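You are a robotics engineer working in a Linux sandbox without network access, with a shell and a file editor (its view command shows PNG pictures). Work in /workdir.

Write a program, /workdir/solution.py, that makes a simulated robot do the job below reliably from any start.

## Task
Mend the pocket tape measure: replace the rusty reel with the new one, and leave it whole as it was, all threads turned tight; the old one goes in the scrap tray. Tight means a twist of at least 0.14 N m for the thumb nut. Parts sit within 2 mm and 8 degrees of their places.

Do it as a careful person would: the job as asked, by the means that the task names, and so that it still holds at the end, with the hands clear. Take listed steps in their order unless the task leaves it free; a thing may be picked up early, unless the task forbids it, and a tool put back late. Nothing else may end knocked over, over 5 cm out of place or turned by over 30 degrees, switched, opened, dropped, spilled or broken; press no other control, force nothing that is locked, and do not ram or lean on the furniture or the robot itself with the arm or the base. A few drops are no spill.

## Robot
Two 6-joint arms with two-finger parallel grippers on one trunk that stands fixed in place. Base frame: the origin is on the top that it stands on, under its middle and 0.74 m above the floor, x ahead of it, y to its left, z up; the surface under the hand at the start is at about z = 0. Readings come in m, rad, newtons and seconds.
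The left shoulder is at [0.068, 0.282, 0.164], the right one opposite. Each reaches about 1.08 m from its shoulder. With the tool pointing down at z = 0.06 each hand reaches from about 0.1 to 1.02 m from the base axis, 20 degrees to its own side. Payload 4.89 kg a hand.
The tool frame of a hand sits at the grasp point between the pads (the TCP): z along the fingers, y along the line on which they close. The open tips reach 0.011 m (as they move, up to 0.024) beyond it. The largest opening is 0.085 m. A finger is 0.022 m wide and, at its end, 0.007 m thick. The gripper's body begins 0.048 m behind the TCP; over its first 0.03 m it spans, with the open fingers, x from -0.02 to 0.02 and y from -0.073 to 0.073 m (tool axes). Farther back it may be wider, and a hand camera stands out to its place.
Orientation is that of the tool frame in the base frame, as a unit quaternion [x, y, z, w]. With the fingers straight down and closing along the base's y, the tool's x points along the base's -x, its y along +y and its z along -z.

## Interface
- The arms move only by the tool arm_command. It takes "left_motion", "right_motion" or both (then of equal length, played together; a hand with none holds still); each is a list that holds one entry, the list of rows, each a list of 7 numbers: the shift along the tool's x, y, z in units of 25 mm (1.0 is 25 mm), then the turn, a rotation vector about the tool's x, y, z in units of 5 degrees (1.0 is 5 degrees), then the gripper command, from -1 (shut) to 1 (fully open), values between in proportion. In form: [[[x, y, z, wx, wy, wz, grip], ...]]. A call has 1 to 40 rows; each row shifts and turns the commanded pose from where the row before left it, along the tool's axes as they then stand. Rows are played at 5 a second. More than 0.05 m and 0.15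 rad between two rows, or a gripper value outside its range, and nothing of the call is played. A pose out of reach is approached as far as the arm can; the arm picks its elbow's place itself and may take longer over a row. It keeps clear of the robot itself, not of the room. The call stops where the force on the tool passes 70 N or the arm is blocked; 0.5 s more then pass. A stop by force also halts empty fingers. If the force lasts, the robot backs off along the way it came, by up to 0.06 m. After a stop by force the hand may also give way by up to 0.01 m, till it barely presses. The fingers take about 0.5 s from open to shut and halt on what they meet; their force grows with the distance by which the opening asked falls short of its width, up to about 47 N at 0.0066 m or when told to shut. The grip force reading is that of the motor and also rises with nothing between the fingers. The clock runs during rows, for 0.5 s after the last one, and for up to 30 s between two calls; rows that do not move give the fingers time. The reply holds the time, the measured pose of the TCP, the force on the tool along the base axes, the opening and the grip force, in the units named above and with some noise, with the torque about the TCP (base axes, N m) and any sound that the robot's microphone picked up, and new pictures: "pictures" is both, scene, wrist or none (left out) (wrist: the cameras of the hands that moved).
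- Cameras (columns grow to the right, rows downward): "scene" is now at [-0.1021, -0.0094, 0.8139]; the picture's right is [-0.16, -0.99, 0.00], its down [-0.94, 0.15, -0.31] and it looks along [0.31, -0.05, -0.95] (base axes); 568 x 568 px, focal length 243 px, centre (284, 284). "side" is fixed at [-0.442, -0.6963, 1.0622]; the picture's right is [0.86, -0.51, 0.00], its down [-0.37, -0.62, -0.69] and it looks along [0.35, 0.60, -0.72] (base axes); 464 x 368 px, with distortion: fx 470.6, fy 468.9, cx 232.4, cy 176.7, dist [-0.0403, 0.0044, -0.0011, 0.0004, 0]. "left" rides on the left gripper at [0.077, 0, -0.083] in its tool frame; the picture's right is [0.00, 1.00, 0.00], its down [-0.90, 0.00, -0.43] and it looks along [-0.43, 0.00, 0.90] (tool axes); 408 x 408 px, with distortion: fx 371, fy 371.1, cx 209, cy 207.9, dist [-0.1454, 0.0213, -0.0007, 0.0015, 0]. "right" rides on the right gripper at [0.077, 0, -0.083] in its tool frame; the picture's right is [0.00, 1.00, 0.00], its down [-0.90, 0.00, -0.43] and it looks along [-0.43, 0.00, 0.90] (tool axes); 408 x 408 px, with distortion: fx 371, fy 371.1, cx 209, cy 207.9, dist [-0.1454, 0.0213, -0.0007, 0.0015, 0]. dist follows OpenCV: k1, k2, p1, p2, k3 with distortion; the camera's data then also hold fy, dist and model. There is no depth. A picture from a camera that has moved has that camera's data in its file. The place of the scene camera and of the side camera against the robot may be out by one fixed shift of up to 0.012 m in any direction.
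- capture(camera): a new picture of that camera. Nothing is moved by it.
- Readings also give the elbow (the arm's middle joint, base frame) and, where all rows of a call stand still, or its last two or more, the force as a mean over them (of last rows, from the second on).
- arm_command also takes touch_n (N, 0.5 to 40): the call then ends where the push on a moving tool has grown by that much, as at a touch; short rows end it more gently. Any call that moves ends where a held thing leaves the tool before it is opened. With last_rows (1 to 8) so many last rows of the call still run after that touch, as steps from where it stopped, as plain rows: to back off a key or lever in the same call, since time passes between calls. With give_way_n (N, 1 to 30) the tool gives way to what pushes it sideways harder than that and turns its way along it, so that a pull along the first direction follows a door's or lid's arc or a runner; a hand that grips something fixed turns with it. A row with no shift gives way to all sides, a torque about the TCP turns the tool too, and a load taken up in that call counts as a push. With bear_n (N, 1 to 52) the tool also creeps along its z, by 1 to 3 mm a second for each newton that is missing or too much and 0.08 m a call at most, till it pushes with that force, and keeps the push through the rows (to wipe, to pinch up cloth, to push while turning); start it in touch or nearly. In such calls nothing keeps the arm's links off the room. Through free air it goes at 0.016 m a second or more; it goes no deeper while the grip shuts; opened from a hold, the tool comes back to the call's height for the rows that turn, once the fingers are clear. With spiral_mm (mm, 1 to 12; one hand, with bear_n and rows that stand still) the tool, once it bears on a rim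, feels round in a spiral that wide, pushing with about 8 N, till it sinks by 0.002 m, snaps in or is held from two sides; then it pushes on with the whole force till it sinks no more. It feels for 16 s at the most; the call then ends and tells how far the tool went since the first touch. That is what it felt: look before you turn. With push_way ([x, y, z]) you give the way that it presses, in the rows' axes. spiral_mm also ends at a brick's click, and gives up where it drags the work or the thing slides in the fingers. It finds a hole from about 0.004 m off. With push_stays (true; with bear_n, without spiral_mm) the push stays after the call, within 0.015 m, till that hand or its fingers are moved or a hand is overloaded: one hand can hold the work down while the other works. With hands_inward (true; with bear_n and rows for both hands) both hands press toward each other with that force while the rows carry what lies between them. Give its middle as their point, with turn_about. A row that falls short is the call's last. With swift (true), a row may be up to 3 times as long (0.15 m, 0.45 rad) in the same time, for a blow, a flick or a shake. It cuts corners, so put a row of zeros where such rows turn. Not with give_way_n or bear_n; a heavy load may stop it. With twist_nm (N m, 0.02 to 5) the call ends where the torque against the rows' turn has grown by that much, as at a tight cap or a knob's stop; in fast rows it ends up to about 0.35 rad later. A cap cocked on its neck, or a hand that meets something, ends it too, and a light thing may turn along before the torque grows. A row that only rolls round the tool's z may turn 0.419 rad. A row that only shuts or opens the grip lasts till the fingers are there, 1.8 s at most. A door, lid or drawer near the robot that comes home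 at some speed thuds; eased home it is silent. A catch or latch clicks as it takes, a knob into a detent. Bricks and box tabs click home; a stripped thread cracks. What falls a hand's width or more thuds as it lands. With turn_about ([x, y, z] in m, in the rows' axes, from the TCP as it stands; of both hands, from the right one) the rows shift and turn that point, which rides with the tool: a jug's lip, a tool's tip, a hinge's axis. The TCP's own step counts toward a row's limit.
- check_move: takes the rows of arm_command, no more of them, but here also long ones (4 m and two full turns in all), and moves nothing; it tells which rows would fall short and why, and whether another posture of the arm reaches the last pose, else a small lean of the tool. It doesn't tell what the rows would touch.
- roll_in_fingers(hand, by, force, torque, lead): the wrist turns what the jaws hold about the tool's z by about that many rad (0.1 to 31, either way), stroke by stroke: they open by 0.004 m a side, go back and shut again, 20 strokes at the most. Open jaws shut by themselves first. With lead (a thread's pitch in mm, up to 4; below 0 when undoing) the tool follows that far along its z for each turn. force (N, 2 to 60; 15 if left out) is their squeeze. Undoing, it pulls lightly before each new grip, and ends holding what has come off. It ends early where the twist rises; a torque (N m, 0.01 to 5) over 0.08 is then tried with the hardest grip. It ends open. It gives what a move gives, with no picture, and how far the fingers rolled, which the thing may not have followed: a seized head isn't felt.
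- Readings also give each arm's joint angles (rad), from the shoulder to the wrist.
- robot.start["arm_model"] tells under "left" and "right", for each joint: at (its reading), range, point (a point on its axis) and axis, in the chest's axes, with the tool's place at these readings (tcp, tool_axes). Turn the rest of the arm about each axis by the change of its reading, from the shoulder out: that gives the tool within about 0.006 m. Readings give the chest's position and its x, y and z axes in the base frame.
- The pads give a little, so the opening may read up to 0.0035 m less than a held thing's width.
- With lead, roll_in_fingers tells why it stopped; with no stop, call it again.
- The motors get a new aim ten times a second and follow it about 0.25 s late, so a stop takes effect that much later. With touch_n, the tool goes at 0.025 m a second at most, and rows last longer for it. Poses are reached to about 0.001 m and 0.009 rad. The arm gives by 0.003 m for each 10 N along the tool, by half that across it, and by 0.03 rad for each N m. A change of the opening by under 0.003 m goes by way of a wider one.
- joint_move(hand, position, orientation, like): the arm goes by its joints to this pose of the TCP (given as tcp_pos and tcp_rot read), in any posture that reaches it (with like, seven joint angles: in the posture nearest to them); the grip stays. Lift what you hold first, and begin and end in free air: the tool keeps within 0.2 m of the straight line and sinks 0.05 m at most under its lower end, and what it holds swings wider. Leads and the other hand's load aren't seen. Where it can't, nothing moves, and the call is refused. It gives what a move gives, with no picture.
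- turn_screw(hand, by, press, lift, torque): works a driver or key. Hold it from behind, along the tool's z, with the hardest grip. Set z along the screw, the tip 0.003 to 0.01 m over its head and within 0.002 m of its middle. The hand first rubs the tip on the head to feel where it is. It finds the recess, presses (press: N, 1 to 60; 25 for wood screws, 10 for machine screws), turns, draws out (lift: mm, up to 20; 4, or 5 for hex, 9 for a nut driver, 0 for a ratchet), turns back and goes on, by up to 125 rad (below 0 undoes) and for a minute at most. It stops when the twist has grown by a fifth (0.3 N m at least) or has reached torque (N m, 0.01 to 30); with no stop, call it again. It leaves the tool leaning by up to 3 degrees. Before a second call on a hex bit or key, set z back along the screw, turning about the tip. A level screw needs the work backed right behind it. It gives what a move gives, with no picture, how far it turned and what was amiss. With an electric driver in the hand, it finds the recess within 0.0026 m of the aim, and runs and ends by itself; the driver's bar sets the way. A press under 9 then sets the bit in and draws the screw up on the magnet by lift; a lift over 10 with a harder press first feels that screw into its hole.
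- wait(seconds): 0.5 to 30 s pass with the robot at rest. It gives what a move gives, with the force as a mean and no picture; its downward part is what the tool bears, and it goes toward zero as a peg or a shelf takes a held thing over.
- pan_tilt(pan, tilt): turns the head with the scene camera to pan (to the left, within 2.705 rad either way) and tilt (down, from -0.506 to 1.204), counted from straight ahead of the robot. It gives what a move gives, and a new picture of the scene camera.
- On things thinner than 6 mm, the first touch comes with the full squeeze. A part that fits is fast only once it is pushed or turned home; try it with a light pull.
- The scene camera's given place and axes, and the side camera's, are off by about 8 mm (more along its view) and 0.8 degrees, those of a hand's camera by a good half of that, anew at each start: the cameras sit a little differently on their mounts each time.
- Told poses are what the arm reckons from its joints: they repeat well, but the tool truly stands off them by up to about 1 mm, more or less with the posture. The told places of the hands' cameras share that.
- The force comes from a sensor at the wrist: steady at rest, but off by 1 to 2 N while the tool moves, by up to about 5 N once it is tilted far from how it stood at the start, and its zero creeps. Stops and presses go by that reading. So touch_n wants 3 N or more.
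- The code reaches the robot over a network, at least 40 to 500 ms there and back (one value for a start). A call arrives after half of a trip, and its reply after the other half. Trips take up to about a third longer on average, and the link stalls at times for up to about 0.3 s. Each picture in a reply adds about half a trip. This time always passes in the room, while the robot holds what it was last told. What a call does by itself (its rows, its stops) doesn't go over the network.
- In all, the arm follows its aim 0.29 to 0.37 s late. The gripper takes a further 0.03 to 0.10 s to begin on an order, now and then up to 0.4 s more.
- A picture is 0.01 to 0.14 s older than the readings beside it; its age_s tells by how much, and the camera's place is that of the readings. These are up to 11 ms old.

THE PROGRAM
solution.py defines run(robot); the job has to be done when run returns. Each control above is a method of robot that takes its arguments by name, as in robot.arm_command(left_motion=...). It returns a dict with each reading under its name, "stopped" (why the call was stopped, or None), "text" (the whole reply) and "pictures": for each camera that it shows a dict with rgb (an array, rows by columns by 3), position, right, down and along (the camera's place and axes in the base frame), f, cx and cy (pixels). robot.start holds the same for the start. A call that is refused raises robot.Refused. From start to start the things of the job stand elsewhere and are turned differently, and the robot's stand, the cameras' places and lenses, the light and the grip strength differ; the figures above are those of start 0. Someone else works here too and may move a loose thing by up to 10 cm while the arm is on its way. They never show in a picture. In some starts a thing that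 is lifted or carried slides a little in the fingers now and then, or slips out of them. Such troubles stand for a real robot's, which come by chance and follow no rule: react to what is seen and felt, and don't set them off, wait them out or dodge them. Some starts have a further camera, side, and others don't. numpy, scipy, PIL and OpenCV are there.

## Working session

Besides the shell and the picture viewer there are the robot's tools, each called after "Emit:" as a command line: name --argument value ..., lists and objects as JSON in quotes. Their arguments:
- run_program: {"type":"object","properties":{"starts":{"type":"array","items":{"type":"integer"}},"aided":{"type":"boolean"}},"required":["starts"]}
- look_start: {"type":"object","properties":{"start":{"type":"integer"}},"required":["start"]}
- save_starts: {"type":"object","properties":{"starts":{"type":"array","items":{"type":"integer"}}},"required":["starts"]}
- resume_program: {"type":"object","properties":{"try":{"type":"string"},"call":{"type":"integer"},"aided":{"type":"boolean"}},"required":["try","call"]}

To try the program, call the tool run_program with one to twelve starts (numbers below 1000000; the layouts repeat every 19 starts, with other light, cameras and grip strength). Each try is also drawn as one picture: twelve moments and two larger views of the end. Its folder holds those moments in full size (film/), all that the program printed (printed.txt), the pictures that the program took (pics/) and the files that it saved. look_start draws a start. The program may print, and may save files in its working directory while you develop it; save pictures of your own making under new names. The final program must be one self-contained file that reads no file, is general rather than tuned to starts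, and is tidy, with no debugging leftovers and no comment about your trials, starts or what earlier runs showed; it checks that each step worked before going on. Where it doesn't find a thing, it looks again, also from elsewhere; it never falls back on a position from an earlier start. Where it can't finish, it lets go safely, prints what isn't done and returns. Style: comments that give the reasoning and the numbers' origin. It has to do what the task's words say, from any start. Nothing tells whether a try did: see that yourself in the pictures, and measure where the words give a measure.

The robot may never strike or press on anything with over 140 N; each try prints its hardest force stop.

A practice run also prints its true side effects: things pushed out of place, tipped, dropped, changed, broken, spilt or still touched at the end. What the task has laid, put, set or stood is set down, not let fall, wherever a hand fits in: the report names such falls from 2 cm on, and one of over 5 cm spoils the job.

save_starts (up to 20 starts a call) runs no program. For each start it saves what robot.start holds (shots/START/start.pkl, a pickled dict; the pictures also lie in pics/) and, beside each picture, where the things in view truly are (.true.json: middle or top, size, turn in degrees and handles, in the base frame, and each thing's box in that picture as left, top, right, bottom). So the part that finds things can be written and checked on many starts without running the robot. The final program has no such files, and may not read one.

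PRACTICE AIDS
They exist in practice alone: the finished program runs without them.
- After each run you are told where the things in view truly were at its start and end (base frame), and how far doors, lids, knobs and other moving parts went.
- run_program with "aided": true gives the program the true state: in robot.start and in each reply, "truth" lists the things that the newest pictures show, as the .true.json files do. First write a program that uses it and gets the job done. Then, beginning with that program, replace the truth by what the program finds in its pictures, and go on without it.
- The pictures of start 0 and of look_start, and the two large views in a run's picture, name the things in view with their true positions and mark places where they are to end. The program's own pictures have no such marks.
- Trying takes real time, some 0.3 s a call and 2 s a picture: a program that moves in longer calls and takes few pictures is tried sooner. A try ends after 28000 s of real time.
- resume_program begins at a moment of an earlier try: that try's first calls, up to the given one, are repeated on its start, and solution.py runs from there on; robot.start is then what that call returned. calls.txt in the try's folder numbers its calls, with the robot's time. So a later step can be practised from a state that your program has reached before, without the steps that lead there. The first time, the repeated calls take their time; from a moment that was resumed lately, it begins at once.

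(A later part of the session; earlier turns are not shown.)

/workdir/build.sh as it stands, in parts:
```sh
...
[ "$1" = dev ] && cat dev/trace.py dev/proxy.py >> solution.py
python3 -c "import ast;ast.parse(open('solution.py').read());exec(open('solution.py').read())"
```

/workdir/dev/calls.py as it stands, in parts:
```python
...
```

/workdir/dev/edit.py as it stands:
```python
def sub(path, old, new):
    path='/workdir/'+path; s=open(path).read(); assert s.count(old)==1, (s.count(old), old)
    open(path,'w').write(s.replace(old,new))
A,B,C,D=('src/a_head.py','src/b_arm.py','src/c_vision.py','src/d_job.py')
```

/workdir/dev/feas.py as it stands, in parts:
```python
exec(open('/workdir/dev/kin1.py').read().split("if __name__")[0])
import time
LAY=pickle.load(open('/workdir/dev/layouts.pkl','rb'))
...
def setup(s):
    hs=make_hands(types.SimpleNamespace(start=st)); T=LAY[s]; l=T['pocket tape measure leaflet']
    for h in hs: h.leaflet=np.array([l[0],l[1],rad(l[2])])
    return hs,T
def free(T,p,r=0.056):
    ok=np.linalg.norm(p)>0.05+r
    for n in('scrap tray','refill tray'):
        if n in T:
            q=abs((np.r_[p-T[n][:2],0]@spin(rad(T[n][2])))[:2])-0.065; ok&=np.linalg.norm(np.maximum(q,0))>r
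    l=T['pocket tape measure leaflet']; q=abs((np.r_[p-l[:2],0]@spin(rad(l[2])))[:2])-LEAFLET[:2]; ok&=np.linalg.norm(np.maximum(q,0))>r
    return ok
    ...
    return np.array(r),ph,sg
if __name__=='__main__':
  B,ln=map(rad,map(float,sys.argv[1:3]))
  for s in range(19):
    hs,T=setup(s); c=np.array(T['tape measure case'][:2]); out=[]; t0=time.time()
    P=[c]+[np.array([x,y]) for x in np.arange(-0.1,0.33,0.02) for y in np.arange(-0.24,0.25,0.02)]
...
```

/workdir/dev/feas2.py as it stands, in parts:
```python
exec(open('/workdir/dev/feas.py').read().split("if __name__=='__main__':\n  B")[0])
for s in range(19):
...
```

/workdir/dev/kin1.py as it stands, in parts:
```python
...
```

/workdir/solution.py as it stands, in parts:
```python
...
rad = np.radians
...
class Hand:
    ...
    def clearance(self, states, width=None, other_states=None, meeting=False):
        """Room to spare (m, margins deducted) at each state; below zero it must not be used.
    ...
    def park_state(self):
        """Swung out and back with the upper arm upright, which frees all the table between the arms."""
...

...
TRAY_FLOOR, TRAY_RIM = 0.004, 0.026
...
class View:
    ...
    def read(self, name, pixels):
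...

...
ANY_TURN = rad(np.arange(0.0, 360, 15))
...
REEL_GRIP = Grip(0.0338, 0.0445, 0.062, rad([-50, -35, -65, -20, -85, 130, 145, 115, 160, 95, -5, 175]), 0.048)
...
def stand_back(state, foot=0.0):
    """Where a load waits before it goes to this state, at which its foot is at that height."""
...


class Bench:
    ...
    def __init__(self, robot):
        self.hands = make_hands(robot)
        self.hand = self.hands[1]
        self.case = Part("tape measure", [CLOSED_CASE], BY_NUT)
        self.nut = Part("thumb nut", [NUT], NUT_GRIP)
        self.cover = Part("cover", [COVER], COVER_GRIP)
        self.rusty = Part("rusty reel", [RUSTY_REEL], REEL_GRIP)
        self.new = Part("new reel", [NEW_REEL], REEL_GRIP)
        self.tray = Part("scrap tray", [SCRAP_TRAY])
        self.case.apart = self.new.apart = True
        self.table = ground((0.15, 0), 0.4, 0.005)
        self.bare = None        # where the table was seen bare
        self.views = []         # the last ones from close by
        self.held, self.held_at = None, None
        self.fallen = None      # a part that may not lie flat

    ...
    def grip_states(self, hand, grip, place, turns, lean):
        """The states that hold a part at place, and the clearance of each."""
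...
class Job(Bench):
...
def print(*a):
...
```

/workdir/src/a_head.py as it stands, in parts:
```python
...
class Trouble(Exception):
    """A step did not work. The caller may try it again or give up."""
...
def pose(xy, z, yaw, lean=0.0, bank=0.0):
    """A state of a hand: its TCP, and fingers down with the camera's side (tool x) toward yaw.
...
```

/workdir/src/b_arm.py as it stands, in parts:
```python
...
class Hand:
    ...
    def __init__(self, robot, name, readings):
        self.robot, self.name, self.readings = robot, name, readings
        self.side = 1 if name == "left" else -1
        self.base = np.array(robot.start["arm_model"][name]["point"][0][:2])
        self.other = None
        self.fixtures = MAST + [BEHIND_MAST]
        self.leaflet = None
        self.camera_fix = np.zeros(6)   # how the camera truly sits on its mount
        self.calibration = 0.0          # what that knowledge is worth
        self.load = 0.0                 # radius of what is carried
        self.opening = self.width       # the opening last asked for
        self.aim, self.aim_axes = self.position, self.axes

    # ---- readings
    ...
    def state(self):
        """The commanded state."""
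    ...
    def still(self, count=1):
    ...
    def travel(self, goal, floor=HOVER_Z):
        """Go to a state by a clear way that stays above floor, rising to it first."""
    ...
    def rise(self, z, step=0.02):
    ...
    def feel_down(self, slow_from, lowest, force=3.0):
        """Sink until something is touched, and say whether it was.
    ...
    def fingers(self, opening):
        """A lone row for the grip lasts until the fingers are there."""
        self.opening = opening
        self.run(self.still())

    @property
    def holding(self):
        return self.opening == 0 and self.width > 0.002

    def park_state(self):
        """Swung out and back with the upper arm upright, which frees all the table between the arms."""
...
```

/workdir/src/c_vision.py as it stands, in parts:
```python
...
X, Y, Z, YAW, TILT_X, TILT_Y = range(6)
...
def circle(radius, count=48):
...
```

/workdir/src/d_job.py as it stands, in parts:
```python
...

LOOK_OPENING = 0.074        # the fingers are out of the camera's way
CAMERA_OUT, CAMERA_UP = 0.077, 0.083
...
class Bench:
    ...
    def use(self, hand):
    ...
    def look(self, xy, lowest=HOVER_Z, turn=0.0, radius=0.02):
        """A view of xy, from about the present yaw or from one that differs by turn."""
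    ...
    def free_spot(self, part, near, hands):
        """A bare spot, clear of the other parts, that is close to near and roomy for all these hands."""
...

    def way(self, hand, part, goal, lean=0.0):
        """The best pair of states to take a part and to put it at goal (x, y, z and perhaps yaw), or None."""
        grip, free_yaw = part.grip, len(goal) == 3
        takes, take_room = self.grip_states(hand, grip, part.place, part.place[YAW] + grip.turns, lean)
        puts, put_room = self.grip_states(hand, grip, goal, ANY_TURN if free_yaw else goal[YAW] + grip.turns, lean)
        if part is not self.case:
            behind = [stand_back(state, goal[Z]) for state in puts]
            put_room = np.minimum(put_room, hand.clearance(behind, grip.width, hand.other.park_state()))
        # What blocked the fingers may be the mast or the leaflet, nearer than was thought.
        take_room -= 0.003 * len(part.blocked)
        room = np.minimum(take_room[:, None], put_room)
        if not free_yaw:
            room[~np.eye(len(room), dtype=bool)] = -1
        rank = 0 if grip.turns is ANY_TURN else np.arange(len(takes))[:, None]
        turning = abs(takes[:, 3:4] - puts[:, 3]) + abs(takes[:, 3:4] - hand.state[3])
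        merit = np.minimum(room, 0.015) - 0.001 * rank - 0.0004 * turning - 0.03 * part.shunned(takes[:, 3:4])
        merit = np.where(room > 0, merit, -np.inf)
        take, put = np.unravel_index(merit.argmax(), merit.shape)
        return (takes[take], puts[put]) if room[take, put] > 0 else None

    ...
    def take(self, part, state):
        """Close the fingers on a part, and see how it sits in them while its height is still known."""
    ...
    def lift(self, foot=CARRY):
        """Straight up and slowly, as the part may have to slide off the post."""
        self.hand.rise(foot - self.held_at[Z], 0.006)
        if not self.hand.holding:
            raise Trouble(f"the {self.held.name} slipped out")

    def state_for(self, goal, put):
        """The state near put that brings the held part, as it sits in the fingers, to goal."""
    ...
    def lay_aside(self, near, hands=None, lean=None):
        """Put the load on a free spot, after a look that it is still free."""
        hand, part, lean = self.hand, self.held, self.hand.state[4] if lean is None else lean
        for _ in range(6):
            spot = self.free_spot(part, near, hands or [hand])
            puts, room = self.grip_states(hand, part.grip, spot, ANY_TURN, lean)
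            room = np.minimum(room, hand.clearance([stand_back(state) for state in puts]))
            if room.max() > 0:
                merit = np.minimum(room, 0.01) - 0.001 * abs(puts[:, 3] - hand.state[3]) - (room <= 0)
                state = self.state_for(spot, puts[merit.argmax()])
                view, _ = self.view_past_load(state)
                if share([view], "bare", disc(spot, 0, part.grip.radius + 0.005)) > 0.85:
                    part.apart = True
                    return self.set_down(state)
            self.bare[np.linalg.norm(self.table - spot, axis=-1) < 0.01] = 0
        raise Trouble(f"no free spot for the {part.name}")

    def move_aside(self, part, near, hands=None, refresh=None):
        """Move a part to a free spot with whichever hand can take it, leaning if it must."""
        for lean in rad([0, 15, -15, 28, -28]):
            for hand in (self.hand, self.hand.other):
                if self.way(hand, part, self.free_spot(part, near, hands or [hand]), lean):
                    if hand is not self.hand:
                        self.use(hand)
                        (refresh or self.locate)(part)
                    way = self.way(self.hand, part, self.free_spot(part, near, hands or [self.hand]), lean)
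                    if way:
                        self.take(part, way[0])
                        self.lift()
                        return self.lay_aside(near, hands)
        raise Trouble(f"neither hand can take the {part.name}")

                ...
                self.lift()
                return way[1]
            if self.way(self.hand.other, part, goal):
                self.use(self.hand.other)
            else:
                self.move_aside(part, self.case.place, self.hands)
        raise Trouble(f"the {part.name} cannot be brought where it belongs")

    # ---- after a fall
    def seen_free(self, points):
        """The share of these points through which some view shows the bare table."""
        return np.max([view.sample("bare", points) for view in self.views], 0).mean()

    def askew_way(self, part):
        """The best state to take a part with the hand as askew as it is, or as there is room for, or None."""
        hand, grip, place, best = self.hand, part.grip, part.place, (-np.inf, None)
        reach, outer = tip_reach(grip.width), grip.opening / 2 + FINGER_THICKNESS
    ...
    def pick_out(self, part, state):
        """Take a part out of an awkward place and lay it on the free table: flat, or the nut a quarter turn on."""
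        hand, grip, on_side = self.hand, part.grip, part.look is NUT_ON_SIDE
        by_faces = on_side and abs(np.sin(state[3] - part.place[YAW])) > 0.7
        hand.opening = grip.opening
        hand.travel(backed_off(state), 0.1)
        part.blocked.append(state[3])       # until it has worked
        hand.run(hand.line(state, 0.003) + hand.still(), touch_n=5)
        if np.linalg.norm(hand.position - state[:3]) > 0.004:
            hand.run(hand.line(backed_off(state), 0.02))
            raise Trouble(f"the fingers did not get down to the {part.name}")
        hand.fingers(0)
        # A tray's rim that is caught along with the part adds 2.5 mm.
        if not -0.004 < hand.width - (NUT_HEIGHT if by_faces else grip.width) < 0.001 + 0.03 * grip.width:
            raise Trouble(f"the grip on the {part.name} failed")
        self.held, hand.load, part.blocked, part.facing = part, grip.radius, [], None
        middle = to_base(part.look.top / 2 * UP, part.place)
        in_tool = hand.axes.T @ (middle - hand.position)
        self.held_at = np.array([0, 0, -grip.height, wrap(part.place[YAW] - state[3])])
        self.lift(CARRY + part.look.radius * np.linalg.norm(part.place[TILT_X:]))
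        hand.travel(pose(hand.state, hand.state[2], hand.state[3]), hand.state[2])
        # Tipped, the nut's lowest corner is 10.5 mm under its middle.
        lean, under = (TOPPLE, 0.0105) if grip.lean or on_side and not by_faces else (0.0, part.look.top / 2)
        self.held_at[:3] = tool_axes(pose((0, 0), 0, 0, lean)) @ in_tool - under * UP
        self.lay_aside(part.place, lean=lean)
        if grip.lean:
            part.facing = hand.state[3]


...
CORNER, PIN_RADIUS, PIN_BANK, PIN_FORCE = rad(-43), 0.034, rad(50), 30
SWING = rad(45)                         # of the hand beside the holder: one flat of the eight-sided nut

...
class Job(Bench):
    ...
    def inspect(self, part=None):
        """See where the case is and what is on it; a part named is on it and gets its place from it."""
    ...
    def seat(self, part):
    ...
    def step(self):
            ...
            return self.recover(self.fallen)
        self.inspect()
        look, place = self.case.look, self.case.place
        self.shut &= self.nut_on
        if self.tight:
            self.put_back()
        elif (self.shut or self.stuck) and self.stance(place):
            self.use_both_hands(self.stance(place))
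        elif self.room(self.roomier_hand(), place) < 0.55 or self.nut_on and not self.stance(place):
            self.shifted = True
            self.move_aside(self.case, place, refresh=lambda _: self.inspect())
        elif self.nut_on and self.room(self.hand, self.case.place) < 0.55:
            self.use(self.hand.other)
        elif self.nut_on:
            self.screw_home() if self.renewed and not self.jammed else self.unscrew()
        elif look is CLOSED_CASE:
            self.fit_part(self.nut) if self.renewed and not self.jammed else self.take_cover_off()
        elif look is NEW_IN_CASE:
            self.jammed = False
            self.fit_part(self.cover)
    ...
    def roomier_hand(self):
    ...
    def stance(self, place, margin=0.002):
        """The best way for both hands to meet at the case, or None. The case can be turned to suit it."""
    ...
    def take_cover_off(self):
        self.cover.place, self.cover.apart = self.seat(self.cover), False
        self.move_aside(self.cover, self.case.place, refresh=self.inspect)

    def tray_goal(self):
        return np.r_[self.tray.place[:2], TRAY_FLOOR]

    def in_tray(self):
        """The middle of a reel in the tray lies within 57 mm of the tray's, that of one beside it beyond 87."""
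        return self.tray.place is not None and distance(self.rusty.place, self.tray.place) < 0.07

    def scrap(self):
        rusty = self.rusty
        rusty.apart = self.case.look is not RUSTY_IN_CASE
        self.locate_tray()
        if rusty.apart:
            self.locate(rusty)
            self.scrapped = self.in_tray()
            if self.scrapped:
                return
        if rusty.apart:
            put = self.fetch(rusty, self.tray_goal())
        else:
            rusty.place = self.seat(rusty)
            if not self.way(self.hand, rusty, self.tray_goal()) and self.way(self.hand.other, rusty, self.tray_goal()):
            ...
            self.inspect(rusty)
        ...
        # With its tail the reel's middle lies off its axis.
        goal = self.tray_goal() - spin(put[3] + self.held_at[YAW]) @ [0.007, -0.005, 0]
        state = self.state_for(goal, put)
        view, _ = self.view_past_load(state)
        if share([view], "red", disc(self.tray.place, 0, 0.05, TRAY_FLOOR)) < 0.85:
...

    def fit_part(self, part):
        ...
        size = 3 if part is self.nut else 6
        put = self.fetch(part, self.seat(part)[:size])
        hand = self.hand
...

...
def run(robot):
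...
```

```bash
cd /workdir; cat dev/feas.py; cat > /tmp/t1.py <<'EOF'
import os
os.chdir('/workdir')
os.system('cat src/*.py > /tmp/sol.py')
src=open('/workdir/dev/feas.py').read().split("if __name__=='__main__':\n  B")[0].replace('/workdir/solution.py','/tmp/sol.py').replace("'solution.py'","'/tmp/sol.py'")
exec(src)
for s in range(19):
    job=Job(types.SimpleNamespace(start=st)); T=LAY[s]; l=T['pocket tape measure leaflet']
    for h in job.hands: h.leaflet=np.array([l[0],l[1],rad(l[2])])
    t=T['scrap tray']; goal=np.r_[t[:2],TRAY_FLOOR]; o='%2d tray %4.0f %4.0f'%(s,t[0]*1000,t[1]*1000)
    for name in ('tape measure case','new reel','pocket tape measure leaflet'):
        o+=' | %4.0f %4.0f %4.0f'%(T[name][0]*1000,T[name][1]*1000,T[name][2])
    for h in job.hands:
        puts,room=job.grip_states(h,REEL_GRIP,goal,ANY_TURN,0.)
        behind=h.clearance([stand_back(x,goal[2]) for x in puts],REEL_GRIP.width,h.other.park_state())
        o+='  %s put %3.0f n%2d both %3.0f n%2d'%(h.name[0],room.max()*1000,(room>0).sum(),np.minimum(room,behind).max()*1000,(np.minimum(room,behind)>0).sum())
    print(o)
EOF
python3 /tmp/t1.py
```

```text
exec(open('/workdir/dev/kin1.py').read().split("if __name__")[0])
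import time
LAY=pickle.load(open('/workdir/dev/layouts.pkl','rb'))
st=pickle.load(open('/workdir/shots/0/start.pkl','rb'))
def setup(s):
    hs=make_hands(types.SimpleNamespace(start=st)); T=LAY[s]; l=T['pocket tape measure leaflet']
    for h in hs: h.leaflet=np.array([l[0],l[1],rad(l[2])])
    return hs,T
def free(T,p,r=0.056):
    ok=np.linalg.norm(p)>0.05+r
    for n in('scrap tray','refill tray'):
        if n in T:
            q=abs((np.r_[p-T[n][:2],0]@spin(rad(T[n][2])))[:2])-0.065; ok&=np.linalg.norm(np.maximum(q,0))>r
    l=T['pocket tape measure leaflet']; q=abs((np.r_[p-l[:2],0]@spin(rad(l[2])))[:2])-LEAFLET[:2]; ok&=np.linalg.norm(np.maximum(q,0))>r
    return ok
def rooms(holder,p,B=rad(50),lean=0):
    turner=holder.other; ph=np.repeat(rad(np.arange(0,360,10.)),2); sg=np.tile([1,-1],36)
    edge=np.r_[p,0.025]+0.034*unit(ph)
    H=np.c_[edge,ph+sg*np.pi/2,0*ph,sg*B]; ax=tool_axes(H); H[:,:3]-=0.0247*ax[...,2]+0.007*sg[:,None]*ax[...,1]
    w=H[:,:3]-WRIST_TO_TCP*ax[...,2]; mid=holder.pan(w)+np.pi; H[:,3]=mid+wrap(H[:,3]-mid)
    mid=turner.pan(p)+np.pi; ty=mid+wrap(ph+np.pi-mid)
    T=np.array([pose(p,BY_NUT.height,y,lean) for y in ty]); 
    pre=H.copy(); pre[:,:2]=w[:,:2]; pre[:,2]=HOVER_Z; pre[:,5]=0
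    r=[holder.clearance(H+t*(pre-H),0,T,True) for t in(0,.33,.66)]+[holder.clearance(pre,0,T)]
    for d in(-rad(25),rad(25)):
        T2=T+[0,0,0,d,0,0]; T2[:,:2]+=0.0247*np.sin(lean)*unit(T2[:,3])[:,:2]
        r.append(turner.clearance(T2,0.034,H,True)); r.append(turner.clearance(raised(T2,0.02),0.034,holder.park_state()))
    return np.array(r),ph,sg
if __name__=='__main__':
  B,ln=map(rad,map(float,sys.argv[1:3]))
  for s in range(19):
    hs,T=setup(s); c=np.array(T['tape measure case'][:2]); out=[]; t0=time.time()
    P=[c]+[np.array([x,y]) for x in np.arange(-0.1,0.33,0.02) for y in np.arange(-0.24,0.25,0.02)]
    for k,p in enumerate(P):
        if k and not free(T,p): continue
        for h in hs:
            r,ph,sg=rooms(h,p,B,ln); m=r.min(0); i=m.argmax(); out.append((m[i],np.linalg.norm(p-c),*p,h.side,ph[i],sg[i]))
    o=np.array(out); f=lambda q:'%.0fmm d%.0f (%.0f,%.0f) %s phi%.0f s%d'%(*(q[:4]*1000),'L' if q[4]>0 else 'R',np.degrees(q[5]),q[6])
    ok=o[o[:,0]>0.003]
    print(s,'home %.0f'%(o[:2,0].max()*1000),'n',len(ok),'/',len(o),'| best',f(o[o[:,0].argmax()]),'| nearest',f(ok[ok[:,1].argmin()]) if len(ok) else None,'%.0fs'%(time.time()-t0),flush=True)
 0 tray   -6 -217 |  111   11 -125 |   40  202   64 |  298  -26 -100  l put  12 n22 both  12 n15  r put -18 n 0 both -18 n 0
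 1 tray  156 -105 |  130  106 -145 |  253  226  102 |  414   60  -94  l put  63 n22 both  63 n22  r put  46 n22 both  46 n22
 2 tray   30 -173 |  167  -80  -92 |   64  273  -45 |  383   49  -91  l put -12 n 0 both -12 n 0  r put   4 n22 both   4 n18
 3 tray   28  182 |  125  -30   42 |   24 -107   67 | -188  -26   93  l put  -2 n 0 both  -2 n 0  r put  -6 n 0 both  -6 n 0
 4 tray   68 -188 |  199   24  -74 |  234  156  -34 |  411   66  -87  l put  23 n23 both  23 n18  r put  -7 n 0 both  -7 n 0
 5 tray  108 -170 |  136   26  -75 |  206  122  -30 |  406    2 -101  l put  41 n22 both  41 n22  r put   8 n22 both   8 n18
 6 tray   91 -149 |  240   34  -69 |  225  133   30 |  427   79  -97  l put  19 n23 both  19 n17  r put  19 n22 both  19 n22
 7 tray  114 -127 |   50  126  -85 |  172   68 -151 |  372  120  -89  l put  31 n22 both  31 n20  r put  31 n22 both  31 n22
 8 tray  132   10 |  251   77  -92 |   88  265 -102 |  426  -53  -89  l put  37 n14 both  15 n 7  r put  37 n13 both  15 n 7
 9 tray  177 -176 |  185   -8 -136 |  235  107 -138 |  436    1  -93  l put  98 n22 both  87 n22  r put  18 n22 both  18 n22
10 tray   78 -170 |  146   25 -122 |  246  -16 -144 |  419   63  -86  l put  19 n23 both  19 n17  r put   5 n22 both   5 n18
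11 tray   80 -194 |  244  129 -137 |  179  346   49 |  428  -89  -83  l put  34 n23 both  34 n19  r put -11 n 0 both -11 n 0
12 tray  129 -146 |  140   42  -94 |  253   23  -66 |  419  152  -86  l put  48 n22 both  48 n22  r put  23 n22 both  23 n22
13 tray   44 -139 |    7  107  -39 |  171  177   84 |  367   89 -105  l put -21 n 0 both -21 n 0  r put  23 n22 both  23 n22
14 tray  142 -169 |  224  129 -122 |  234  -15 -161 |  421   34  -92  l put  67 n22 both  67 n22  r put  15 n22 both  15 n19
15 tray  126 -172 |  228   94 -121 |  110  208 -165 |  403   45  -85  l put  56 n22 both  56 n22  r put  10 n23 both  10 n19
16 tray   56 -229 |  109  -23  -39 |   42  148  -82 |  331   39  -96  l put  44 n22 both  42 n19  r put -30 n 0 both -30 n 0
17 tray   64 -200 |  118  -12 -111 |   97  128  -93 |  425   93  -74  l put  28 n23 both  28 n19  r put -15 n 0 both -15 n 0
18 tray  167 -123 |  104   69 -104 |  192   42  -80 |  429    9 -102  l put  74 n22 both  67 n22  r put  39 n23 both  39 n23
```

```bash
cd /workdir; cut -c1-220 runs/028_start46/trace.txt | head -90; python3 dev/calls.py 028_start46 186 196 "rusty reel" "scrap tray" | cut -c1-250; cat dev/exp_drop.py
```

```text
[19 #11] leaflet (428.5 -52.0 0.0 y-90.0) err(2.5 1.0 0.0 y-1.0) [' err(3.8 -3.4 -4', ' err(3.7 -0.8 0.', ' err(1.0 2.7 0.0']
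[39 #23] calib right 0.096 [  1.7   1.    1.6  -7.    4.7 -15.5] 0.98
[41 #25] see tape measure CLOSED_CASE (250.8 78.0 0.0 y-90.6) 1.00  err(-0.2 -0.3 0.0 y1.4)
[48 #29] nut top 60.3
   strokes 266+48:-91 312+2:-138 312+2:175 314+0:129 313+1:84 314+0:38 314+0:-8 314+0:-53
[183 #105] take thumb nut w18.4  (0.5 0.2 -29.2 y-53.4) 0.82  err(-0.0 0.5 0.0 y60.0)
[189 #110] DROP thumb nut case 21 w0.0
Trouble: the right hand lost its load
[189 #110] make safe [240.3 101.   69.3] [ 0.1 -0.4 -0.1] w0.0 None
[192 #114] see tape measure CLOSED_CASE (251.2 83.4 0.0 y-34.3) 0.87  err(0.2 0.6 0.0 y1.7)
[205 #122] round thumb nut FALLEN_NUT (242.2 97.2 24.6 y0.0) tilt 1 0.74 true [0.242, 0.097, 0.031] -94.0 0
[205 #122] askew way (array([241.5,  97.4,  53.1]), array([315. ,  -1.2,   0.7])) free 0.55
[224 #129] held True (1.2 0.0 -30.0 y45.0) 0.65 fit  err(-0.3 0.1 -0.6 y94.0) tilt1
[230 #132] let go thumb nut (244.5 184.8 -0.4 y0.0) F [0.1 0.4 0.6] case 0.87  err(0.2 0.6 0.0 y1.7)
[234 #136] see tape measure CLOSED_CASE (251.1 82.8 0.0 y-35.1) 0.99  err(0.1 0.0 0.0 y0.9)
[241 #140] take cover w57.1  (0.7 -0.5 -24.4 y30.3) 0.98  err(-0.5 -0.2 0.0 y-0.0)
[247 #143] DROP cover case 25 w0.0
Trouble: the right hand lost its load
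[247 #143] make safe [250.4 107.3  64.5] [ 0.2 -0.3  0.3] w0.0 None
[262 #153] round cover COVER (245.3 96.6 13.7 y-22.7) tilt 29 0.97 true [0.245, 0.099, 0.021] -20.0 29
[262 #153] askew way (array([240.3, 107.1,  34.7]), array([286.1, -28.5,   4.7])) free 0.81
[283 #160] held False (-0.3 -0.2 -25.2 y51.2) 0.86 fit  err(-0.6 -0.9 0.8 y0.7)
[288 #163] let go cover (275.2 260.4 4.0 y-24.1) F [0.1 0.2 0.7] case 0.99  err(-1.8 1.1 0.0 y-0.1)
[292 #167] see tape measure RUSTY_IN_CASE (252.7 81.8 0.0 y-33.7) 0.89  err(-0.2 0.0 0.0 y1.3)
[295 #169] tray (132.1 12.9 0.0 y0.0)  err(0.1 2.9 0.0 y-92.0)
[297 #171] see tape measure RUSTY_IN_CASE (253.1 81.7 0.0 y-34.2) 0.88  err(0.2 -0.1 0.0 y0.8)
[304 #175] take rusty reel w44.9  (0.9 -0.4 -34.5 y49.7) 0.98  err(-0.1 -1.0 0.0 y-0.5)
[310 #178] DROP rusty reel case 14 w0.0
Trouble: the right hand lost its load
[310 #178] make safe [245.2  70.6  75.1] [-0.1 -0.6  0.3] w0.0 None
[325 #187] round rusty reel RUSTY_REEL (221.7 58.2 7.1 y-24.6) tilt 21 1.00 true [0.226, 0.05, 0.017] -24.0 22
[325 #187] askew way (array([212.2,  45.8,  38.8]), array([251.8,  18.7,   8.5])) free 0.64
[348 #194] held False (-2.2 -0.1 -38.1 y83.6) 0.00 fit  err(-17.6 -112.7 48.7 y21.0) tilt90
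[349 #196] held False (-2.2 -0.1 -38.1 y83.6) 0.00 fit  err(-77.2 -141.6 49.4 y20.4) tilt90
[352 #198] held False (-2.2 -0.1 -38.1 y83.6) 0.00 fit  err(-151.5 -142.6 49.3 y20.7) tilt90
[354 #200] held False (-2.2 -0.1 -38.1 y83.6) 0.00 fit  err(-32.7 -187.3 48.6 y20.8) tilt90
[357 #202] held False (-2.2 -0.1 -38.1 y83.6) 0.00 fit  err(-215.8 -162.7 48.9 y5.3) tilt90
[362 #204] held False (-2.2 -0.1 -38.1 y83.6) 0.00 fit  err(10.2 -252.2 48.4 y5.5) tilt90
Trouble: no free spot for the rusty reel
[362 #204] make safe [ 269.5 -193.7   77.5] [ 0.3 -0.5 -0.7] w3.1 None
Trouble: no free spot for the rusty reel
[363 #205] make safe [ 269.3 -193.6   78. ] [ 0.   0.1 -1.5] w3.1 None
Trouble: no free spot for the rusty reel
[363 #205] make safe [ 269.3 -193.6   78. ] [ 0.   0.1 -1.5] w3.1 None
Trouble: no free spot for the rusty reel
[363 #205] make safe [ 269.3 -193.6   78. ] [ 0.   0.1 -1.5] w3.1 None
Trouble: no free spot for the rusty reel
[363 #205] make safe [ 269.3 -193.6   78. ] [ 0.   0.1 -1.5] w3.1 None
Trouble: no free spot for the rusty reel
[363 #205] make safe [ 269.3 -193.6   78. ] [ 0.   0.1 -1.5] w3.1 None
Trouble: no free spot for the rusty reel
[363 #205] make safe [ 269.3 -193.6   78. ] [ 0.   0.1 -1.5] w3.1 None
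[375 #206] let go rusty reel (270.4 -191.1 15.8 y-36.5) F [ 0.2 -0.4  0.9] case 0.88  err(-28.9 -7.2 0.0 y7.8)
Not done: the rusty reel is not in the scrap tray; the new reel is not in; the tape measure is not screwed shut; the nut is not tight; the tape measure may not lie as it lay
#186 325.7 arm r 13 {} p[241.9  87.5 109.9] y98.8 t[ 0.  -0.2] F[0.  0.2 0. ] M[-30.   0.   0.] w74.1 None
      rusty reel [226.  50.  17.] [-5. 38.] y-24.0 t22
      scrap tray [132.  10.  13.] [ 0. 26.] y92.0 t0
#187 0.0 cap r 0 {'camera': 'right'}
      rusty reel [226.  50.  17.] [-5. 38.] y-24.0 t22
      scrap tray [132.  10.  13.] [ 0. 26.] y92.0 t0
#188 332.3 arm r 21 {} p[201.8  34.2  81.1] y-108.4 t[13.9 14.6] F[ 0.2 -0.3 -0.5] M[90. 60.  0.] w61.9 None
      rusty reel [226.  50.  17.] [-5. 38.] y-24.0 t22
      scrap tray [132.  10.  13.] [ 0. 26.] y92.0 t0
#189 336.4 arm r 17 {'touch_n': 5} p[211.8  46.3  39.3] y-108.4 t[13.9 14.6] F[ 0.1 -1.2  0.1] M[140.  30.  10.] w61.9 None
      rusty reel [226.  50.  17.] [-5. 38.] y-24.0 t22
      scrap tray [132.  10.  13.] [ 0. 26.] y92.0 t0
#190 342.1 arm r 1 {} p[211.7  46.3  42. ] y-108.2 t[14.3 14.9] F[-1.9 -1.7  6.9] M[ 190. -120.   40.] w45.6 None
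      rusty reel [228.  54.  17.] [-5. 40.] y-38.0 t22
      scrap tray [122.  32.  16.] [ 0. 31.] y73.0 t2
#191 344.5 arm r 8 {} p[211.7  45.7  81.9] y-108.3 t[13.9 14.7] F[ 0.  -0.1 -1.9] M[100. -90. -50.] w3.1 None
      rusty reel [264.  53.  21.] [-9. 51.] y-42.0 t90
      scrap tray [145.  30.  32.] [ 4. 60.] y68.0 t13
#192 346.0 arm r 4 {} p[211.9  46.   82.2] y-108.6 t[-0.1  0.3] F[ 0.1  0.2 -1.4] M[  20. -100.    0.] w3.1 None
      rusty reel [264.  53.  21.] [-9. 51.] y-42.0 t90
      scrap tray [137.  19.  54.] [14. 94.] y70.0 t19
#193 348.1 arm r 6 {} p[242.3 -54.4  77.8] y-104.6 t[0.1 0.1] F[-0.2  0.5 -2. ] M[ -30. -120.  -10.] w3.1 None
      rusty reel [264.  53.  21.] [-9. 51.] y-42.0 t90
      scrap tray [170. -87.  49.] [ 8. 90.] y74.0 t20
#194 0.0 cap r 0 {'camera': 'right'}
      rusty reel [264.  53.  21.] [-9. 51.] y-42.0 t90
      scrap tray [170. -87.  49.] [ 8. 90.] y74.0 t20
#195 349.9 arm r 4 {} p[182.6 -83.3  78.5] y-105.2 t[-0.1 -0.1] F[ 0.1 -0.1 -1.2] M[ 70. -80.   0.] w3.1 None
      rusty reel [264.  53.  21.] [-9. 51.] y-42.0 t90
      scrap tray [ 109. -115.   50.] [ 9. 91.] y73.0 t20
#196 0.0 cap r 0 {'camera': 'right'}
      rusty reel [264.  53.  21.] [-9. 51.] y-42.0 t90
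      scrap tray [ 110. -115.   50.] [ 9. 91.] y73.0 t20

# ---- experiment: drop loads on purpose at awkward places
_rng = np.random.default_rng(int(abs(hash(os.getcwd())) % 100000) if (os := __import__('os')) else 0)
_path, _left, _plan, JOB = [], {}, {}, []
_wrap(Job, '__init__', lambda s, r, robot: JOB.append(s))
_wrap(Hand, 'row', lambda s, r, *a, **k: _path.append(s.aim.copy()))
_hrun = Hand.run
def _near(job, p, kind, r):
    if kind == 'case': return distance(p, job.case.place) < r
    if kind == 'any': return _rng.random() < 0.15
    for n in ('scrap tray', 'refill tray'):
        t = PROXY.truth.get(n)
        if t:
            q = abs((np.r_[p[:2], 0] - np.r_[t['centre'][:2], 0]) @ spin(rad(t['yaw'])))[:2].max()
            if abs(q - 0.065) < r: return True
    return False
def _drun(self, rows, **o):
    path = _path[-len(rows):] if rows else []; del _path[:]
    job = JOB[0]; part = job.held
    if part and self.opening == 0 and not o and len(rows) > 2 and _left.setdefault(part.name, 1 if part is job.case else 2) > 0 and job.fallen is None:
        if part.name not in _plan:
            kind = 'any' if part is job.case else _rng.choice(['case', 'rim']) if part.grip is REEL_GRIP else 'case'
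            _plan[part.name] = (kind, _rng.uniform(0.008, 0.05) if kind == 'case' else 0.014)
        kind, r = _plan[part.name]
        ks = [k for k, p in enumerate(path) if p[2] + job.held_at[2] > 0.035 and _near(job, p, kind, r) and (kind != 'case' or distance(p, job.case.place) > 0.004)]
        if not ks and kind == 'case' and distance(path[0], path[-1]) > 0.02 and distance(path[-1], job.case.place) < 0.003: ks = [-9]
        if ks and _rng.random() < 0.7:
            _left[part.name] -= 1; del _plan[part.name]
            k = int(_rng.choice(ks))
            if k == -9:
                rows = [list(np.array(rows[0]) * ([(distance(self.position, job.case.place) - r) / np.linalg.norm(np.array(rows[0][:3]) * .025)] * 3 + [0, 0, 0, 1]))]
            else: rows = rows[:k + 1]
            g = 2 * (self.width + 0.014) / FULL_OPENING - 1
            _hrun(self, rows + [[0] * 6 + [-1]] * int(_rng.integers(0, 2)) + [[0] * 6 + [g]] * 3)
            self.aim, self.aim_axes = self.position, self.axes
            _hrun(self, self.still(4)); _say('DROP', part.name, kind, '%.0f' % (distance(self.position, job.case.place) * 1000), 'w%.1f' % (self.width * 1000))
            return 'dropped'
    return _hrun(self, rows, **o)
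Hand.run = _drun
```

```bash
cd /workdir; cut -c1-220 runs/028_start38/trace.txt | head -40; echo; cut -c1-220 runs/028_start42/trace.txt | sed -n 25,60p
```

```text
[21 #11] leaflet (291.0 -13.2 0.0 y-100.5) err(-7.0 12.8 0.0 y-0.5) [' err(-3.0 0.2 -4', ' err(-2.6 -0.2 0', ' err(-17.3 -7.0 ']
[36 #23] calib right 0.034 [-3.4 -4.1 -3.1 -1.6 -1.3  1.5] 0.96
[38 #25] see tape measure CLOSED_CASE (112.0 11.4 0.0 y-123.9) 0.94  err(0.2 -0.7 0.0 y1.1)
[46 #29] take tape measure w19.2  (0.2 -0.8 -53.5 y-119.9) 0.98  err(0.3 -0.4 0.0 y1.1)
[57 #32] DROP tape measure any 160 w0.0
Trouble: the right hand lost its load
[57 #32] make safe [  40.4 -131.6   95.2] [ 0.  -0.3  0.3] w0.0 None
[70 #41] round tape measure CLOSED_CASE (58.4 -130.8 14.1 y-135.3) tilt 29 0.81 true [0.065, -0.128, 0.029] -133.0 29
[70 #41] askew way (array([  86.1, -120. ,   60.8]), array([176.7, -26.2,  13.2])) free 0.87
[86 #48] held True (3.8 -0.0 -55.0 y44.8) 0.88 fit  err(-0.0 -0.5 1.4 y0.7) tilt2
[92 #51] let go tape measure (-100.3 -100.1 0.8 y-135.3) F [-0.1  0.1 -0.3] case 0.88  err(159.5 -30.7 14.1 y0.7) tilt1
[111 #65] calib right 0.096 [-4.1 -4.5 -2.8 -4.5  2.6  6.3] 0.98
[112 #67] see tape measure CLOSED_CASE (-100.4 -100.6 0.0 y-135.4) 0.99  err(-0.4 -0.5 0.0 y0.6)
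[119 #71] take tape measure w18.4  (0.0 -0.5 -54.1 y-111.4) 1.00  err(0.2 -0.6 0.0 y1.3)
[123 #74] held True (0.2 -0.4 -54.1 y-111.2) 1.00 fit  err(0.5 -0.7 0.0 y1.6)
[129 #77] let go tape measure (-99.5 -99.5 0.1 y-141.0) F [-1.  -0.2  1.1] case 1.00  err(-0.5 -1.4 0.0 y6.6)
[132 #81] see tape measure CLOSED_CASE (-99.9 -99.4 0.0 y-141.6) 0.98  err(0.1 -0.2 0.0 y0.4)
[139 #85] take tape measure w18.8  (-0.6 -0.1 -53.7 y-109.7) 1.00  err(-0.3 -0.5 0.0 y0.9)
[143 #88] held True (-0.8 -0.3 -53.7 y-110.5) 1.00 fit  err(-0.8 -0.8 0.2 y0.7)
[149 #91] let go tape measure (-100.0 -99.7 -0.4 y-140.8) F [-1.   0.3  0.2] case 1.00  err(0.1 -0.2 0.0 y-0.6)
[152 #95] see tape measure CLOSED_CASE (-99.4 -99.7 0.0 y-140.6) 0.98  err(0.5 -0.6 0.0 y0.4)
[158 #99] take tape measure w18.8  (-0.6 -0.3 -53.8 y-109.7) 1.00  err(0.4 -0.5 0.0 y1.4)
[162 #102] held True (-0.6 -0.5 -53.8 y-110.6) 1.00 fit  err(0.1 0.0 0.3 y0.2) tilt1
[168 #105] let go tape measure (-100.1 -99.8 -0.1 y-140.8) F [-1.  -0.7 -0.4] case 1.00  err(0.5 -0.6 0.0 y0.4)
[172 #109] see tape measure CLOSED_CASE (-99.7 -99.8 0.0 y-140.3) 0.98  err(0.3 -0.6 0.0 y0.7)
[178 #113] take tape measure w18.4  (-0.2 -0.0 -53.3 y-111.1) 1.00  err(0.2 -0.4 0.0 y0.6)
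[182 #116] held True (-0.3 -0.1 -53.3 y-111.6) 1.00 fit  err(0.3 -0.8 -0.1 y0.3)
[188 #119] let go tape measure (-100.1 -100.0 0.0 y-141.7) F [0.4 0.1 0.1] case 1.00  err(0.2 -0.6 0.0 y1.7)
[191 #123] see tape measure CLOSED_CASE (-100.3 -100.0 0.0 y-141.6) 0.98  err(-0.3 0.2 0.0 y0.4)
[197 #127] take tape measure w18.8  (0.1 -0.1 -54.0 y-109.8) 1.00  err(-0.1 -0.0 0.0 y0.8)
[201 #130] held True (-0.5 -0.2 -54.0 y-110.6) 1.00 fit  err(0.4 -0.0 -0.1 y0.1)
[207 #133] let go tape measure (-100.4 -99.4 0.1 y-140.5) F [ 0.  -0.5 -0.1] case 1.00  err(-0.3 -0.8 0.0 y-0.6)
[211 #137] see tape measure CLOSED_CASE (-100.0 -99.7 0.0 y-140.3) 0.98  err(-0.0 -0.5 0.0 y0.7)
[217 #141] take tape measure w18.4  (-0.1 -0.3 -53.7 y-111.2) 1.00  err(0.4 -0.3 0.0 y1.4)
[221 #144] held True (-0.2 -0.3 -53.7 y-111.2) 1.00 fit  err(-0.4 -0.7 0.6 y0.8)
[227 #147] let go tape measure (-100.1 -99.7 0.3 y-141.2) F [-0.5 -0.2  0.9] case 1.00  err(-0.0 -0.5 0.0 y1.7)
[230 #151] see tape measure CLOSED_CASE (-100.1 -99.5 0.0 y-141.7) 0.98  err(-0.2 -0.3 0.0 y0.3)
[236 #155] take tape measure w18.8  (-0.0 -0.2 -53.2 y-109.9) 1.00  err(-0.1 -0.2 0.0 y1.3)
[240 #158] held True (0.3 -0.6 -53.2 y-109.3) 1.00 fit  err(0.3 -0.8 0.5 y1.9)
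[247 #161] let go tape measure (-99.7 -100.9 -0.2 y-139.1) F [ 0.1 -0.8  0.6] case 1.00  err(-0.1 0.6 0.0 y-0.7)

[341 #176] DROP rusty reel case 25 w0.0
Trouble: the left hand lost its load
[341 #176] make safe [186.1   4.9  74.3] [-0.6 -0.5 -0.6] w0.0 None
[356 #186] round rusty reel RUSTY_REEL (167.8 -9.4 6.3 y-1.6) tilt 17 0.97 true [0.174, -0.017, 0.015] -10.0 18
[356 #186] askew way (array([162.8, -18.1,  38.6]), array([274.7,  14.3,   9.7])) free 0.85
[379 #193] held False (0.5 -0.8 -33.7 y83.8) 0.98 fit  err(0.3 1.3 -0.3 y6.1) tilt1
[386 #196] let go rusty reel (65.3 140.2 -0.5 y-6.2) F [-0.1 -0.3 -0.6] case 0.83  err(-0.5 -0.1 0.0 y-4.0)
[408 #210] calib left 0.099 [ 6.6  3.4  1.6  1.4 -4.9  3.9] 0.83
[410 #212] see tape measure EMPTY_CASE (200.4 25.6 0.0 y-6.0) 0.86  err(-0.3 0.4 0.0 y0.0)
[413 #214] tray (66.1 -188.7 0.0 y0.0)  err(-1.9 -0.7 0.0 y103.0)
[416 #216] see rusty reel RUSTY_REEL (66.3 139.7 0.0 y-1.3) 1.00  err(0.2 0.9 0.0 y11.7)
[418 #218] see rusty reel RUSTY_REEL (66.2 139.7 0.0 y-20.5) 1.00  err(0.1 1.0 0.0 y-7.5)
[431 #222] take rusty reel w44.4  (-0.4 -0.3 -34.4 y64.8) 0.99  err(-0.3 0.0 0.0 y-8.9)
[437 #225] held True (0.0 -0.2 -34.4 y64.6) 1.00 fit  err(-0.5 0.2 -0.5 y-8.3) tilt1
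[444 #228] let go rusty reel (65.9 -180.8 3.8 y-55.3) F [ 0.  -0.4 -0.7] case 0.86  err(-0.3 0.4 0.0 y0.0)
[448 #232] see rusty reel RUSTY_REEL (66.1 -180.2 4.0 y-34.6) 1.00  err(-0.8 0.0 0.0 y12.4)
[451 #234] see tape measure EMPTY_CASE (200.3 25.7 0.0 y-6.2) 0.93  err(-0.4 0.6 0.0 y-0.2)
[453 #236] see new reel NEW_REEL (229.0 163.2 0.0 y-33.3) 0.84  err(-0.3 0.2 0.0 y0.7)
[461 #240] take new reel w45.6  (0.8 -0.4 -32.9 y65.4) 0.71  err(-0.1 0.0 0.0 y1.0)
[465 #243] held True (0.7 -0.5 -32.9 y64.9) 0.88 fit  err(-0.5 -0.5 0.2 y0.3)
[470 #245] DROP new reel case 18 w0.0
Trouble: the left hand lost its load
[470 #245] make safe [195.5  43.1  72.7] [-0.2 -0.8 -1.5] w0.0 None
[485 #255] ROUND MISS new reel NEW_REEL (195.2 42.3 39.8 y-6.7) tilt 0 0.87 true [0.229, 0.065, 0.018] -17.0 90
[499 #263] ROUND MISS new reel NEW_REEL (195.2 42.3 39.8 y-6.7) tilt 0 0.87 true [0.229, 0.065, 0.018] -17.0 90
[525 #276] use right
Trouble: the new reel was not found
[580 #298] ROUND MISS new reel NEW_REEL (195.2 42.3 39.8 y-6.7) tilt 0 0.87 true [0.229, 0.065, 0.018] -17.0 90
[594 #306] ROUND MISS new reel NEW_REEL (195.2 42.3 39.8 y-6.7) tilt 0 0.87 true [0.229, 0.065, 0.018] -17.0 90
[621 #319] use left
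Trouble: the new reel was not found
[676 #341] ROUND MISS new reel NEW_REEL (195.2 42.3 39.8 y-6.7) tilt 0 0.87 true [0.229, 0.065, 0.018] -17.0 90
[690 #349] ROUND MISS new reel NEW_REEL (195.2 42.3 39.8 y-6.7) tilt 0 0.87 true [0.229, 0.065, 0.018] -17.0 90
[717 #362] use right
Trouble: the new reel was not found
[771 #384] ROUND MISS new reel NEW_REEL (195.2 42.3 39.8 y-6.7) tilt 0 0.87 true [0.229, 0.065, 0.018] -17.0 90
```

```bash
cd /workdir; cat > /tmp/e1.py <<'EOF'
exec(open('/workdir/dev/edit.py').read())
# holding
sub(B, """        self.opening = self.width       # the opening last asked for
""", """        self.opening = self.width       # the opening last asked for
        self.gripped = 0.0              # the opening that the last grip came to
""")
sub(B, """        self.opening = opening
        self.run(self.still())

    @property
    def holding(self):
        return self.opening == 0 and self.width > 0.002
""", """        self.opening = opening
        self.run(self.still())
        self.gripped = self.width

    @property
    def holding(self):
        return self.opening == 0 and self.width > max(0.002, 0.5 * self.gripped)
""")
sub(D, """        self.hand.rise(foot - self.held_at[Z], 0.006)
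        if not self.hand.holding:
            raise Trouble(f"the {self.held.name} slipped out")
""", """        hand, low = self.hand, self.hand.state[2]
        hand.rise(foot - self.held_at[Z], 0.006)
        if not hand.holding:
            if hand.width > 0.002:      # a rim that was caught along with the part goes back down
                hand.feel_down(low, low)
            raise Trouble(f"the {self.held.name} slipped out")
""")
sub(D, """        self.held, hand.load, part.blocked, part.facing = part, grip.radius, [], None
""", """        self.held, hand.load, part.facing = part, grip.radius, None
""")
sub(D, """        hand.travel(pose(hand.state, hand.state[2], hand.state[3]), hand.state[2])
""", """        part.blocked = []
        hand.travel(pose(hand.state, hand.state[2], hand.state[3]), hand.state[2])
""")
# one way of picking up
old = open(D).read()
a = old.index("    def move_aside(self, part"); b = old.index("    # ---- after a fall")
new = '''    def pick_up(self, part, goal, leans, refresh):
        """Take a part with whichever hand can put it at goal(hand), with the least of these leans.

        Returns the state for putting it there, or None if there is no way.
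        """
        for lean, hand in product(leans, (self.hand, self.hand.other)):
            way = self.way(hand, part, goal(hand), lean)
            if way and hand is not self.hand:
                self.use(hand)
                refresh(part)
                way = self.way(self.hand, part, goal(self.hand), lean)
            if way:
                self.take(part, way[0])
                self.lift()
                return way[1]
        return None

    def move_aside(self, part, near, refresh, hands=None):
        """Move a part to a free spot, one that suits these hands or else the one that takes it."""
        if self.pick_up(part, lambda hand: self.free_spot(part, near, hands or [hand]), LEANS, refresh) is None:
            raise Trouble(f"neither hand can take the {part.name}")
        self.lay_aside(near, hands)

    def fetch(self, part, goal, leans, refresh):
        """Take a part so that it can be put at goal, handing it on by the table if need be."""
        for handed_on in (False, True):
            refresh(part)
            put = self.pick_up(part, lambda _: goal, leans, refresh)
            if put is not None:
                return put
            if not handed_on:
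                self.move_aside(part, self.case.place, refresh, self.hands)
                refresh = self.locate
        raise Trouble(f"the {part.name} cannot be brought where it belongs")

'''
open(D,'w').write(old[:a]+new+old[b:])
sub(D, """LOOK_OPENING = 0.074 """, """LEANS = rad([0, 15, -15, 28, -28])      # a hand that takes and puts with the same lean leaves the part flat
LOOK_OPENING = 0.074 """)
sub(D, "self.move_aside(self.case, place, refresh=lambda _: self.inspect())", "self.move_aside(self.case, place, lambda _: self.inspect())")
sub(D, "self.move_aside(self.cover, self.case.place, refresh=self.inspect)", "self.move_aside(self.cover, self.case.place, self.inspect)")
sub(D, "put = self.fetch(part, self.seat(part)[:size])", "put = self.fetch(part, self.seat(part)[:size], [0.0], self.locate)")
# room to put
sub(D, """    def way(self, hand, part, goal, lean=0.0):""", """    def put_states(self, hand, part, goal, lean):
        \"\"\"The same for a goal (x, y, z and perhaps yaw), at which the hand first stands back to look.\"\"\"
        turns = ANY_TURN if len(goal) == 3 else goal[YAW] + part.grip.turns
        states, room = self.grip_states(hand, part.grip, goal, turns, lean)
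        behind = [stand_back(state, goal[Z]) for state in states]
        return states, np.minimum(room, hand.clearance(behind, part.grip.width, hand.other.park_state()))

    def way(self, hand, part, goal, lean=0.0):""")
open('/tmp/keep.py','w').write(open(D).read())
EOF
python3 /tmp/e1.py; grep -n "part is not self.case" src/d_job.py
```

```text
316:        if part is not self.case:
798:        return part is not self.case or self.stance(np.r_[spot, 0], 0.01) is not None
```

```bash
cd /workdir; cat > /tmp/e2.py <<'EOF'
exec(open('/workdir/dev/edit.py').read())
old = open(D).read()
a = old.index("    def put_states(self"); b = old.index("    def way(self")
new = '''    def put_states(self, hand, grip, goal, turns, lean):
        """The same for a goal from which the hand first stands back to look."""
        states, room = self.grip_states(hand, grip, goal, turns, lean)
        behind = [stand_back(state, goal[Z]) for state in states]
        return states, np.minimum(room, hand.clearance(behind, grip.width, hand.other.park_state()))

'''
open(D,'w').write(old[:a]+new+old[b:])
sub(D, """        puts, put_room = self.grip_states(hand, grip, goal, ANY_TURN if free_yaw else goal[YAW] + grip.turns, lean)
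        if part is not self.case:
            behind = [stand_back(state, goal[Z]) for state in puts]
            put_room = np.minimum(put_room, hand.clearance(behind, grip.width, hand.other.park_state()))
""", """        # The case goes back to where it lay, however tight that is.
        states = self.grip_states if part is self.case else self.put_states
        puts, put_room = states(hand, grip, goal, ANY_TURN if free_yaw else goal[YAW] + grip.turns, lean)
""")
sub(D, """            puts, room = self.grip_states(hand, part.grip, spot, ANY_TURN, lean)
            room = np.minimum(room, hand.clearance([stand_back(state) for state in puts]))
""", """            puts, room = self.put_states(hand, part.grip, spot, ANY_TURN, lean)
""")
sub(D, """        return part is not self.case or self.stance(np.r_[spot, 0], 0.01) is not None
""", """        return part is not self.case or (max(self.room(hand, spot) for hand in self.hands) > ROOMY + 0.1
                                         and self.stance(np.r_[spot, 0], 0.01) is not None)
""")
sub(D, "self.room(self.roomier_hand(), place) < 0.55 or", "self.room(self.roomier_hand(), place) < ROOMY or")
sub(D, "self.room(self.hand, self.case.place) < 0.55:", "self.room(self.hand, place) < ROOMY:")
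sub(D, """SWING = rad(45) """, """ROOMY = 0.55                            # over half of all yaws: room for half a turn, and for one of two opposite grips
SWING = rad(45) """)
old = open(D).read()
a = old.index("    def tray_goal(self"); b = old.index("    def in_tray(")
new = '''    def tray_goal(self):
        """The tray's middle, or if that is cramped a spot as far off it as the open fingers allow."""
        spots = np.r_[self.tray.place[:2], TRAY_FLOOR] + np.r_[[[0, 0, 0]], circle(0.012, 8)[0]]
        return max(spots, key=lambda spot: min(0.008, max(
            self.put_states(hand, REEL_GRIP, spot, ANY_TURN, 0.0)[1].max() for hand in self.hands)))

'''
old = old[:a]+new+old[b:]
a = old.index("        if rusty.apart:\n            put = self.fetch("); b = old.index("        state = self.state_for(goal, put)\n        view, _")
new = '''        goal = self.tray_goal()
        put = self.fetch(rusty, goal, LEANS, self.locate if rusty.apart else self.inspect)
'''
old = old[:a]+new+old[b:]
open(D,'w').write(old)
EOF
python3 /tmp/e2.py; grep -n "def scrap" -A26 src/d_job.py
```

```text
892:    def scrap(self):
893-        rusty = self.rusty
894-        rusty.apart = self.case.look is not RUSTY_IN_CASE
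895-        self.locate_tray()
896-        if rusty.apart:
897-            self.locate(rusty)
898-            self.scrapped = self.in_tray()
899-            if self.scrapped:
900-                return
901-        goal = self.tray_goal()
902-        put = self.fetch(rusty, goal, LEANS, self.locate if rusty.apart else self.inspect)
903-        state = self.state_for(goal, put)
904-        view, _ = self.view_past_load(state)
905-        if share([view], "red", disc(self.tray.place, 0, 0.05, TRAY_FLOOR)) < 0.85:
906-            raise Trouble("the scrap tray is no longer there")
907-        self.set_down(state)
908-        rusty.apart = True
909-        self.locate(rusty)
910-        self.scrapped = self.in_tray()
911-
912-    def fit_part(self, part):
913-        """Bring a part over the post and lower it to its seat."""
914-        part.apart = True
915-        size = 3 if part is self.nut else 6
916-        put = self.fetch(part, self.seat(part)[:size], [0.0], self.locate)
917-        hand = self.hand
918-        view, firm = self.view_past_load(self.state_for(self.seat(part)[:size], put))
```

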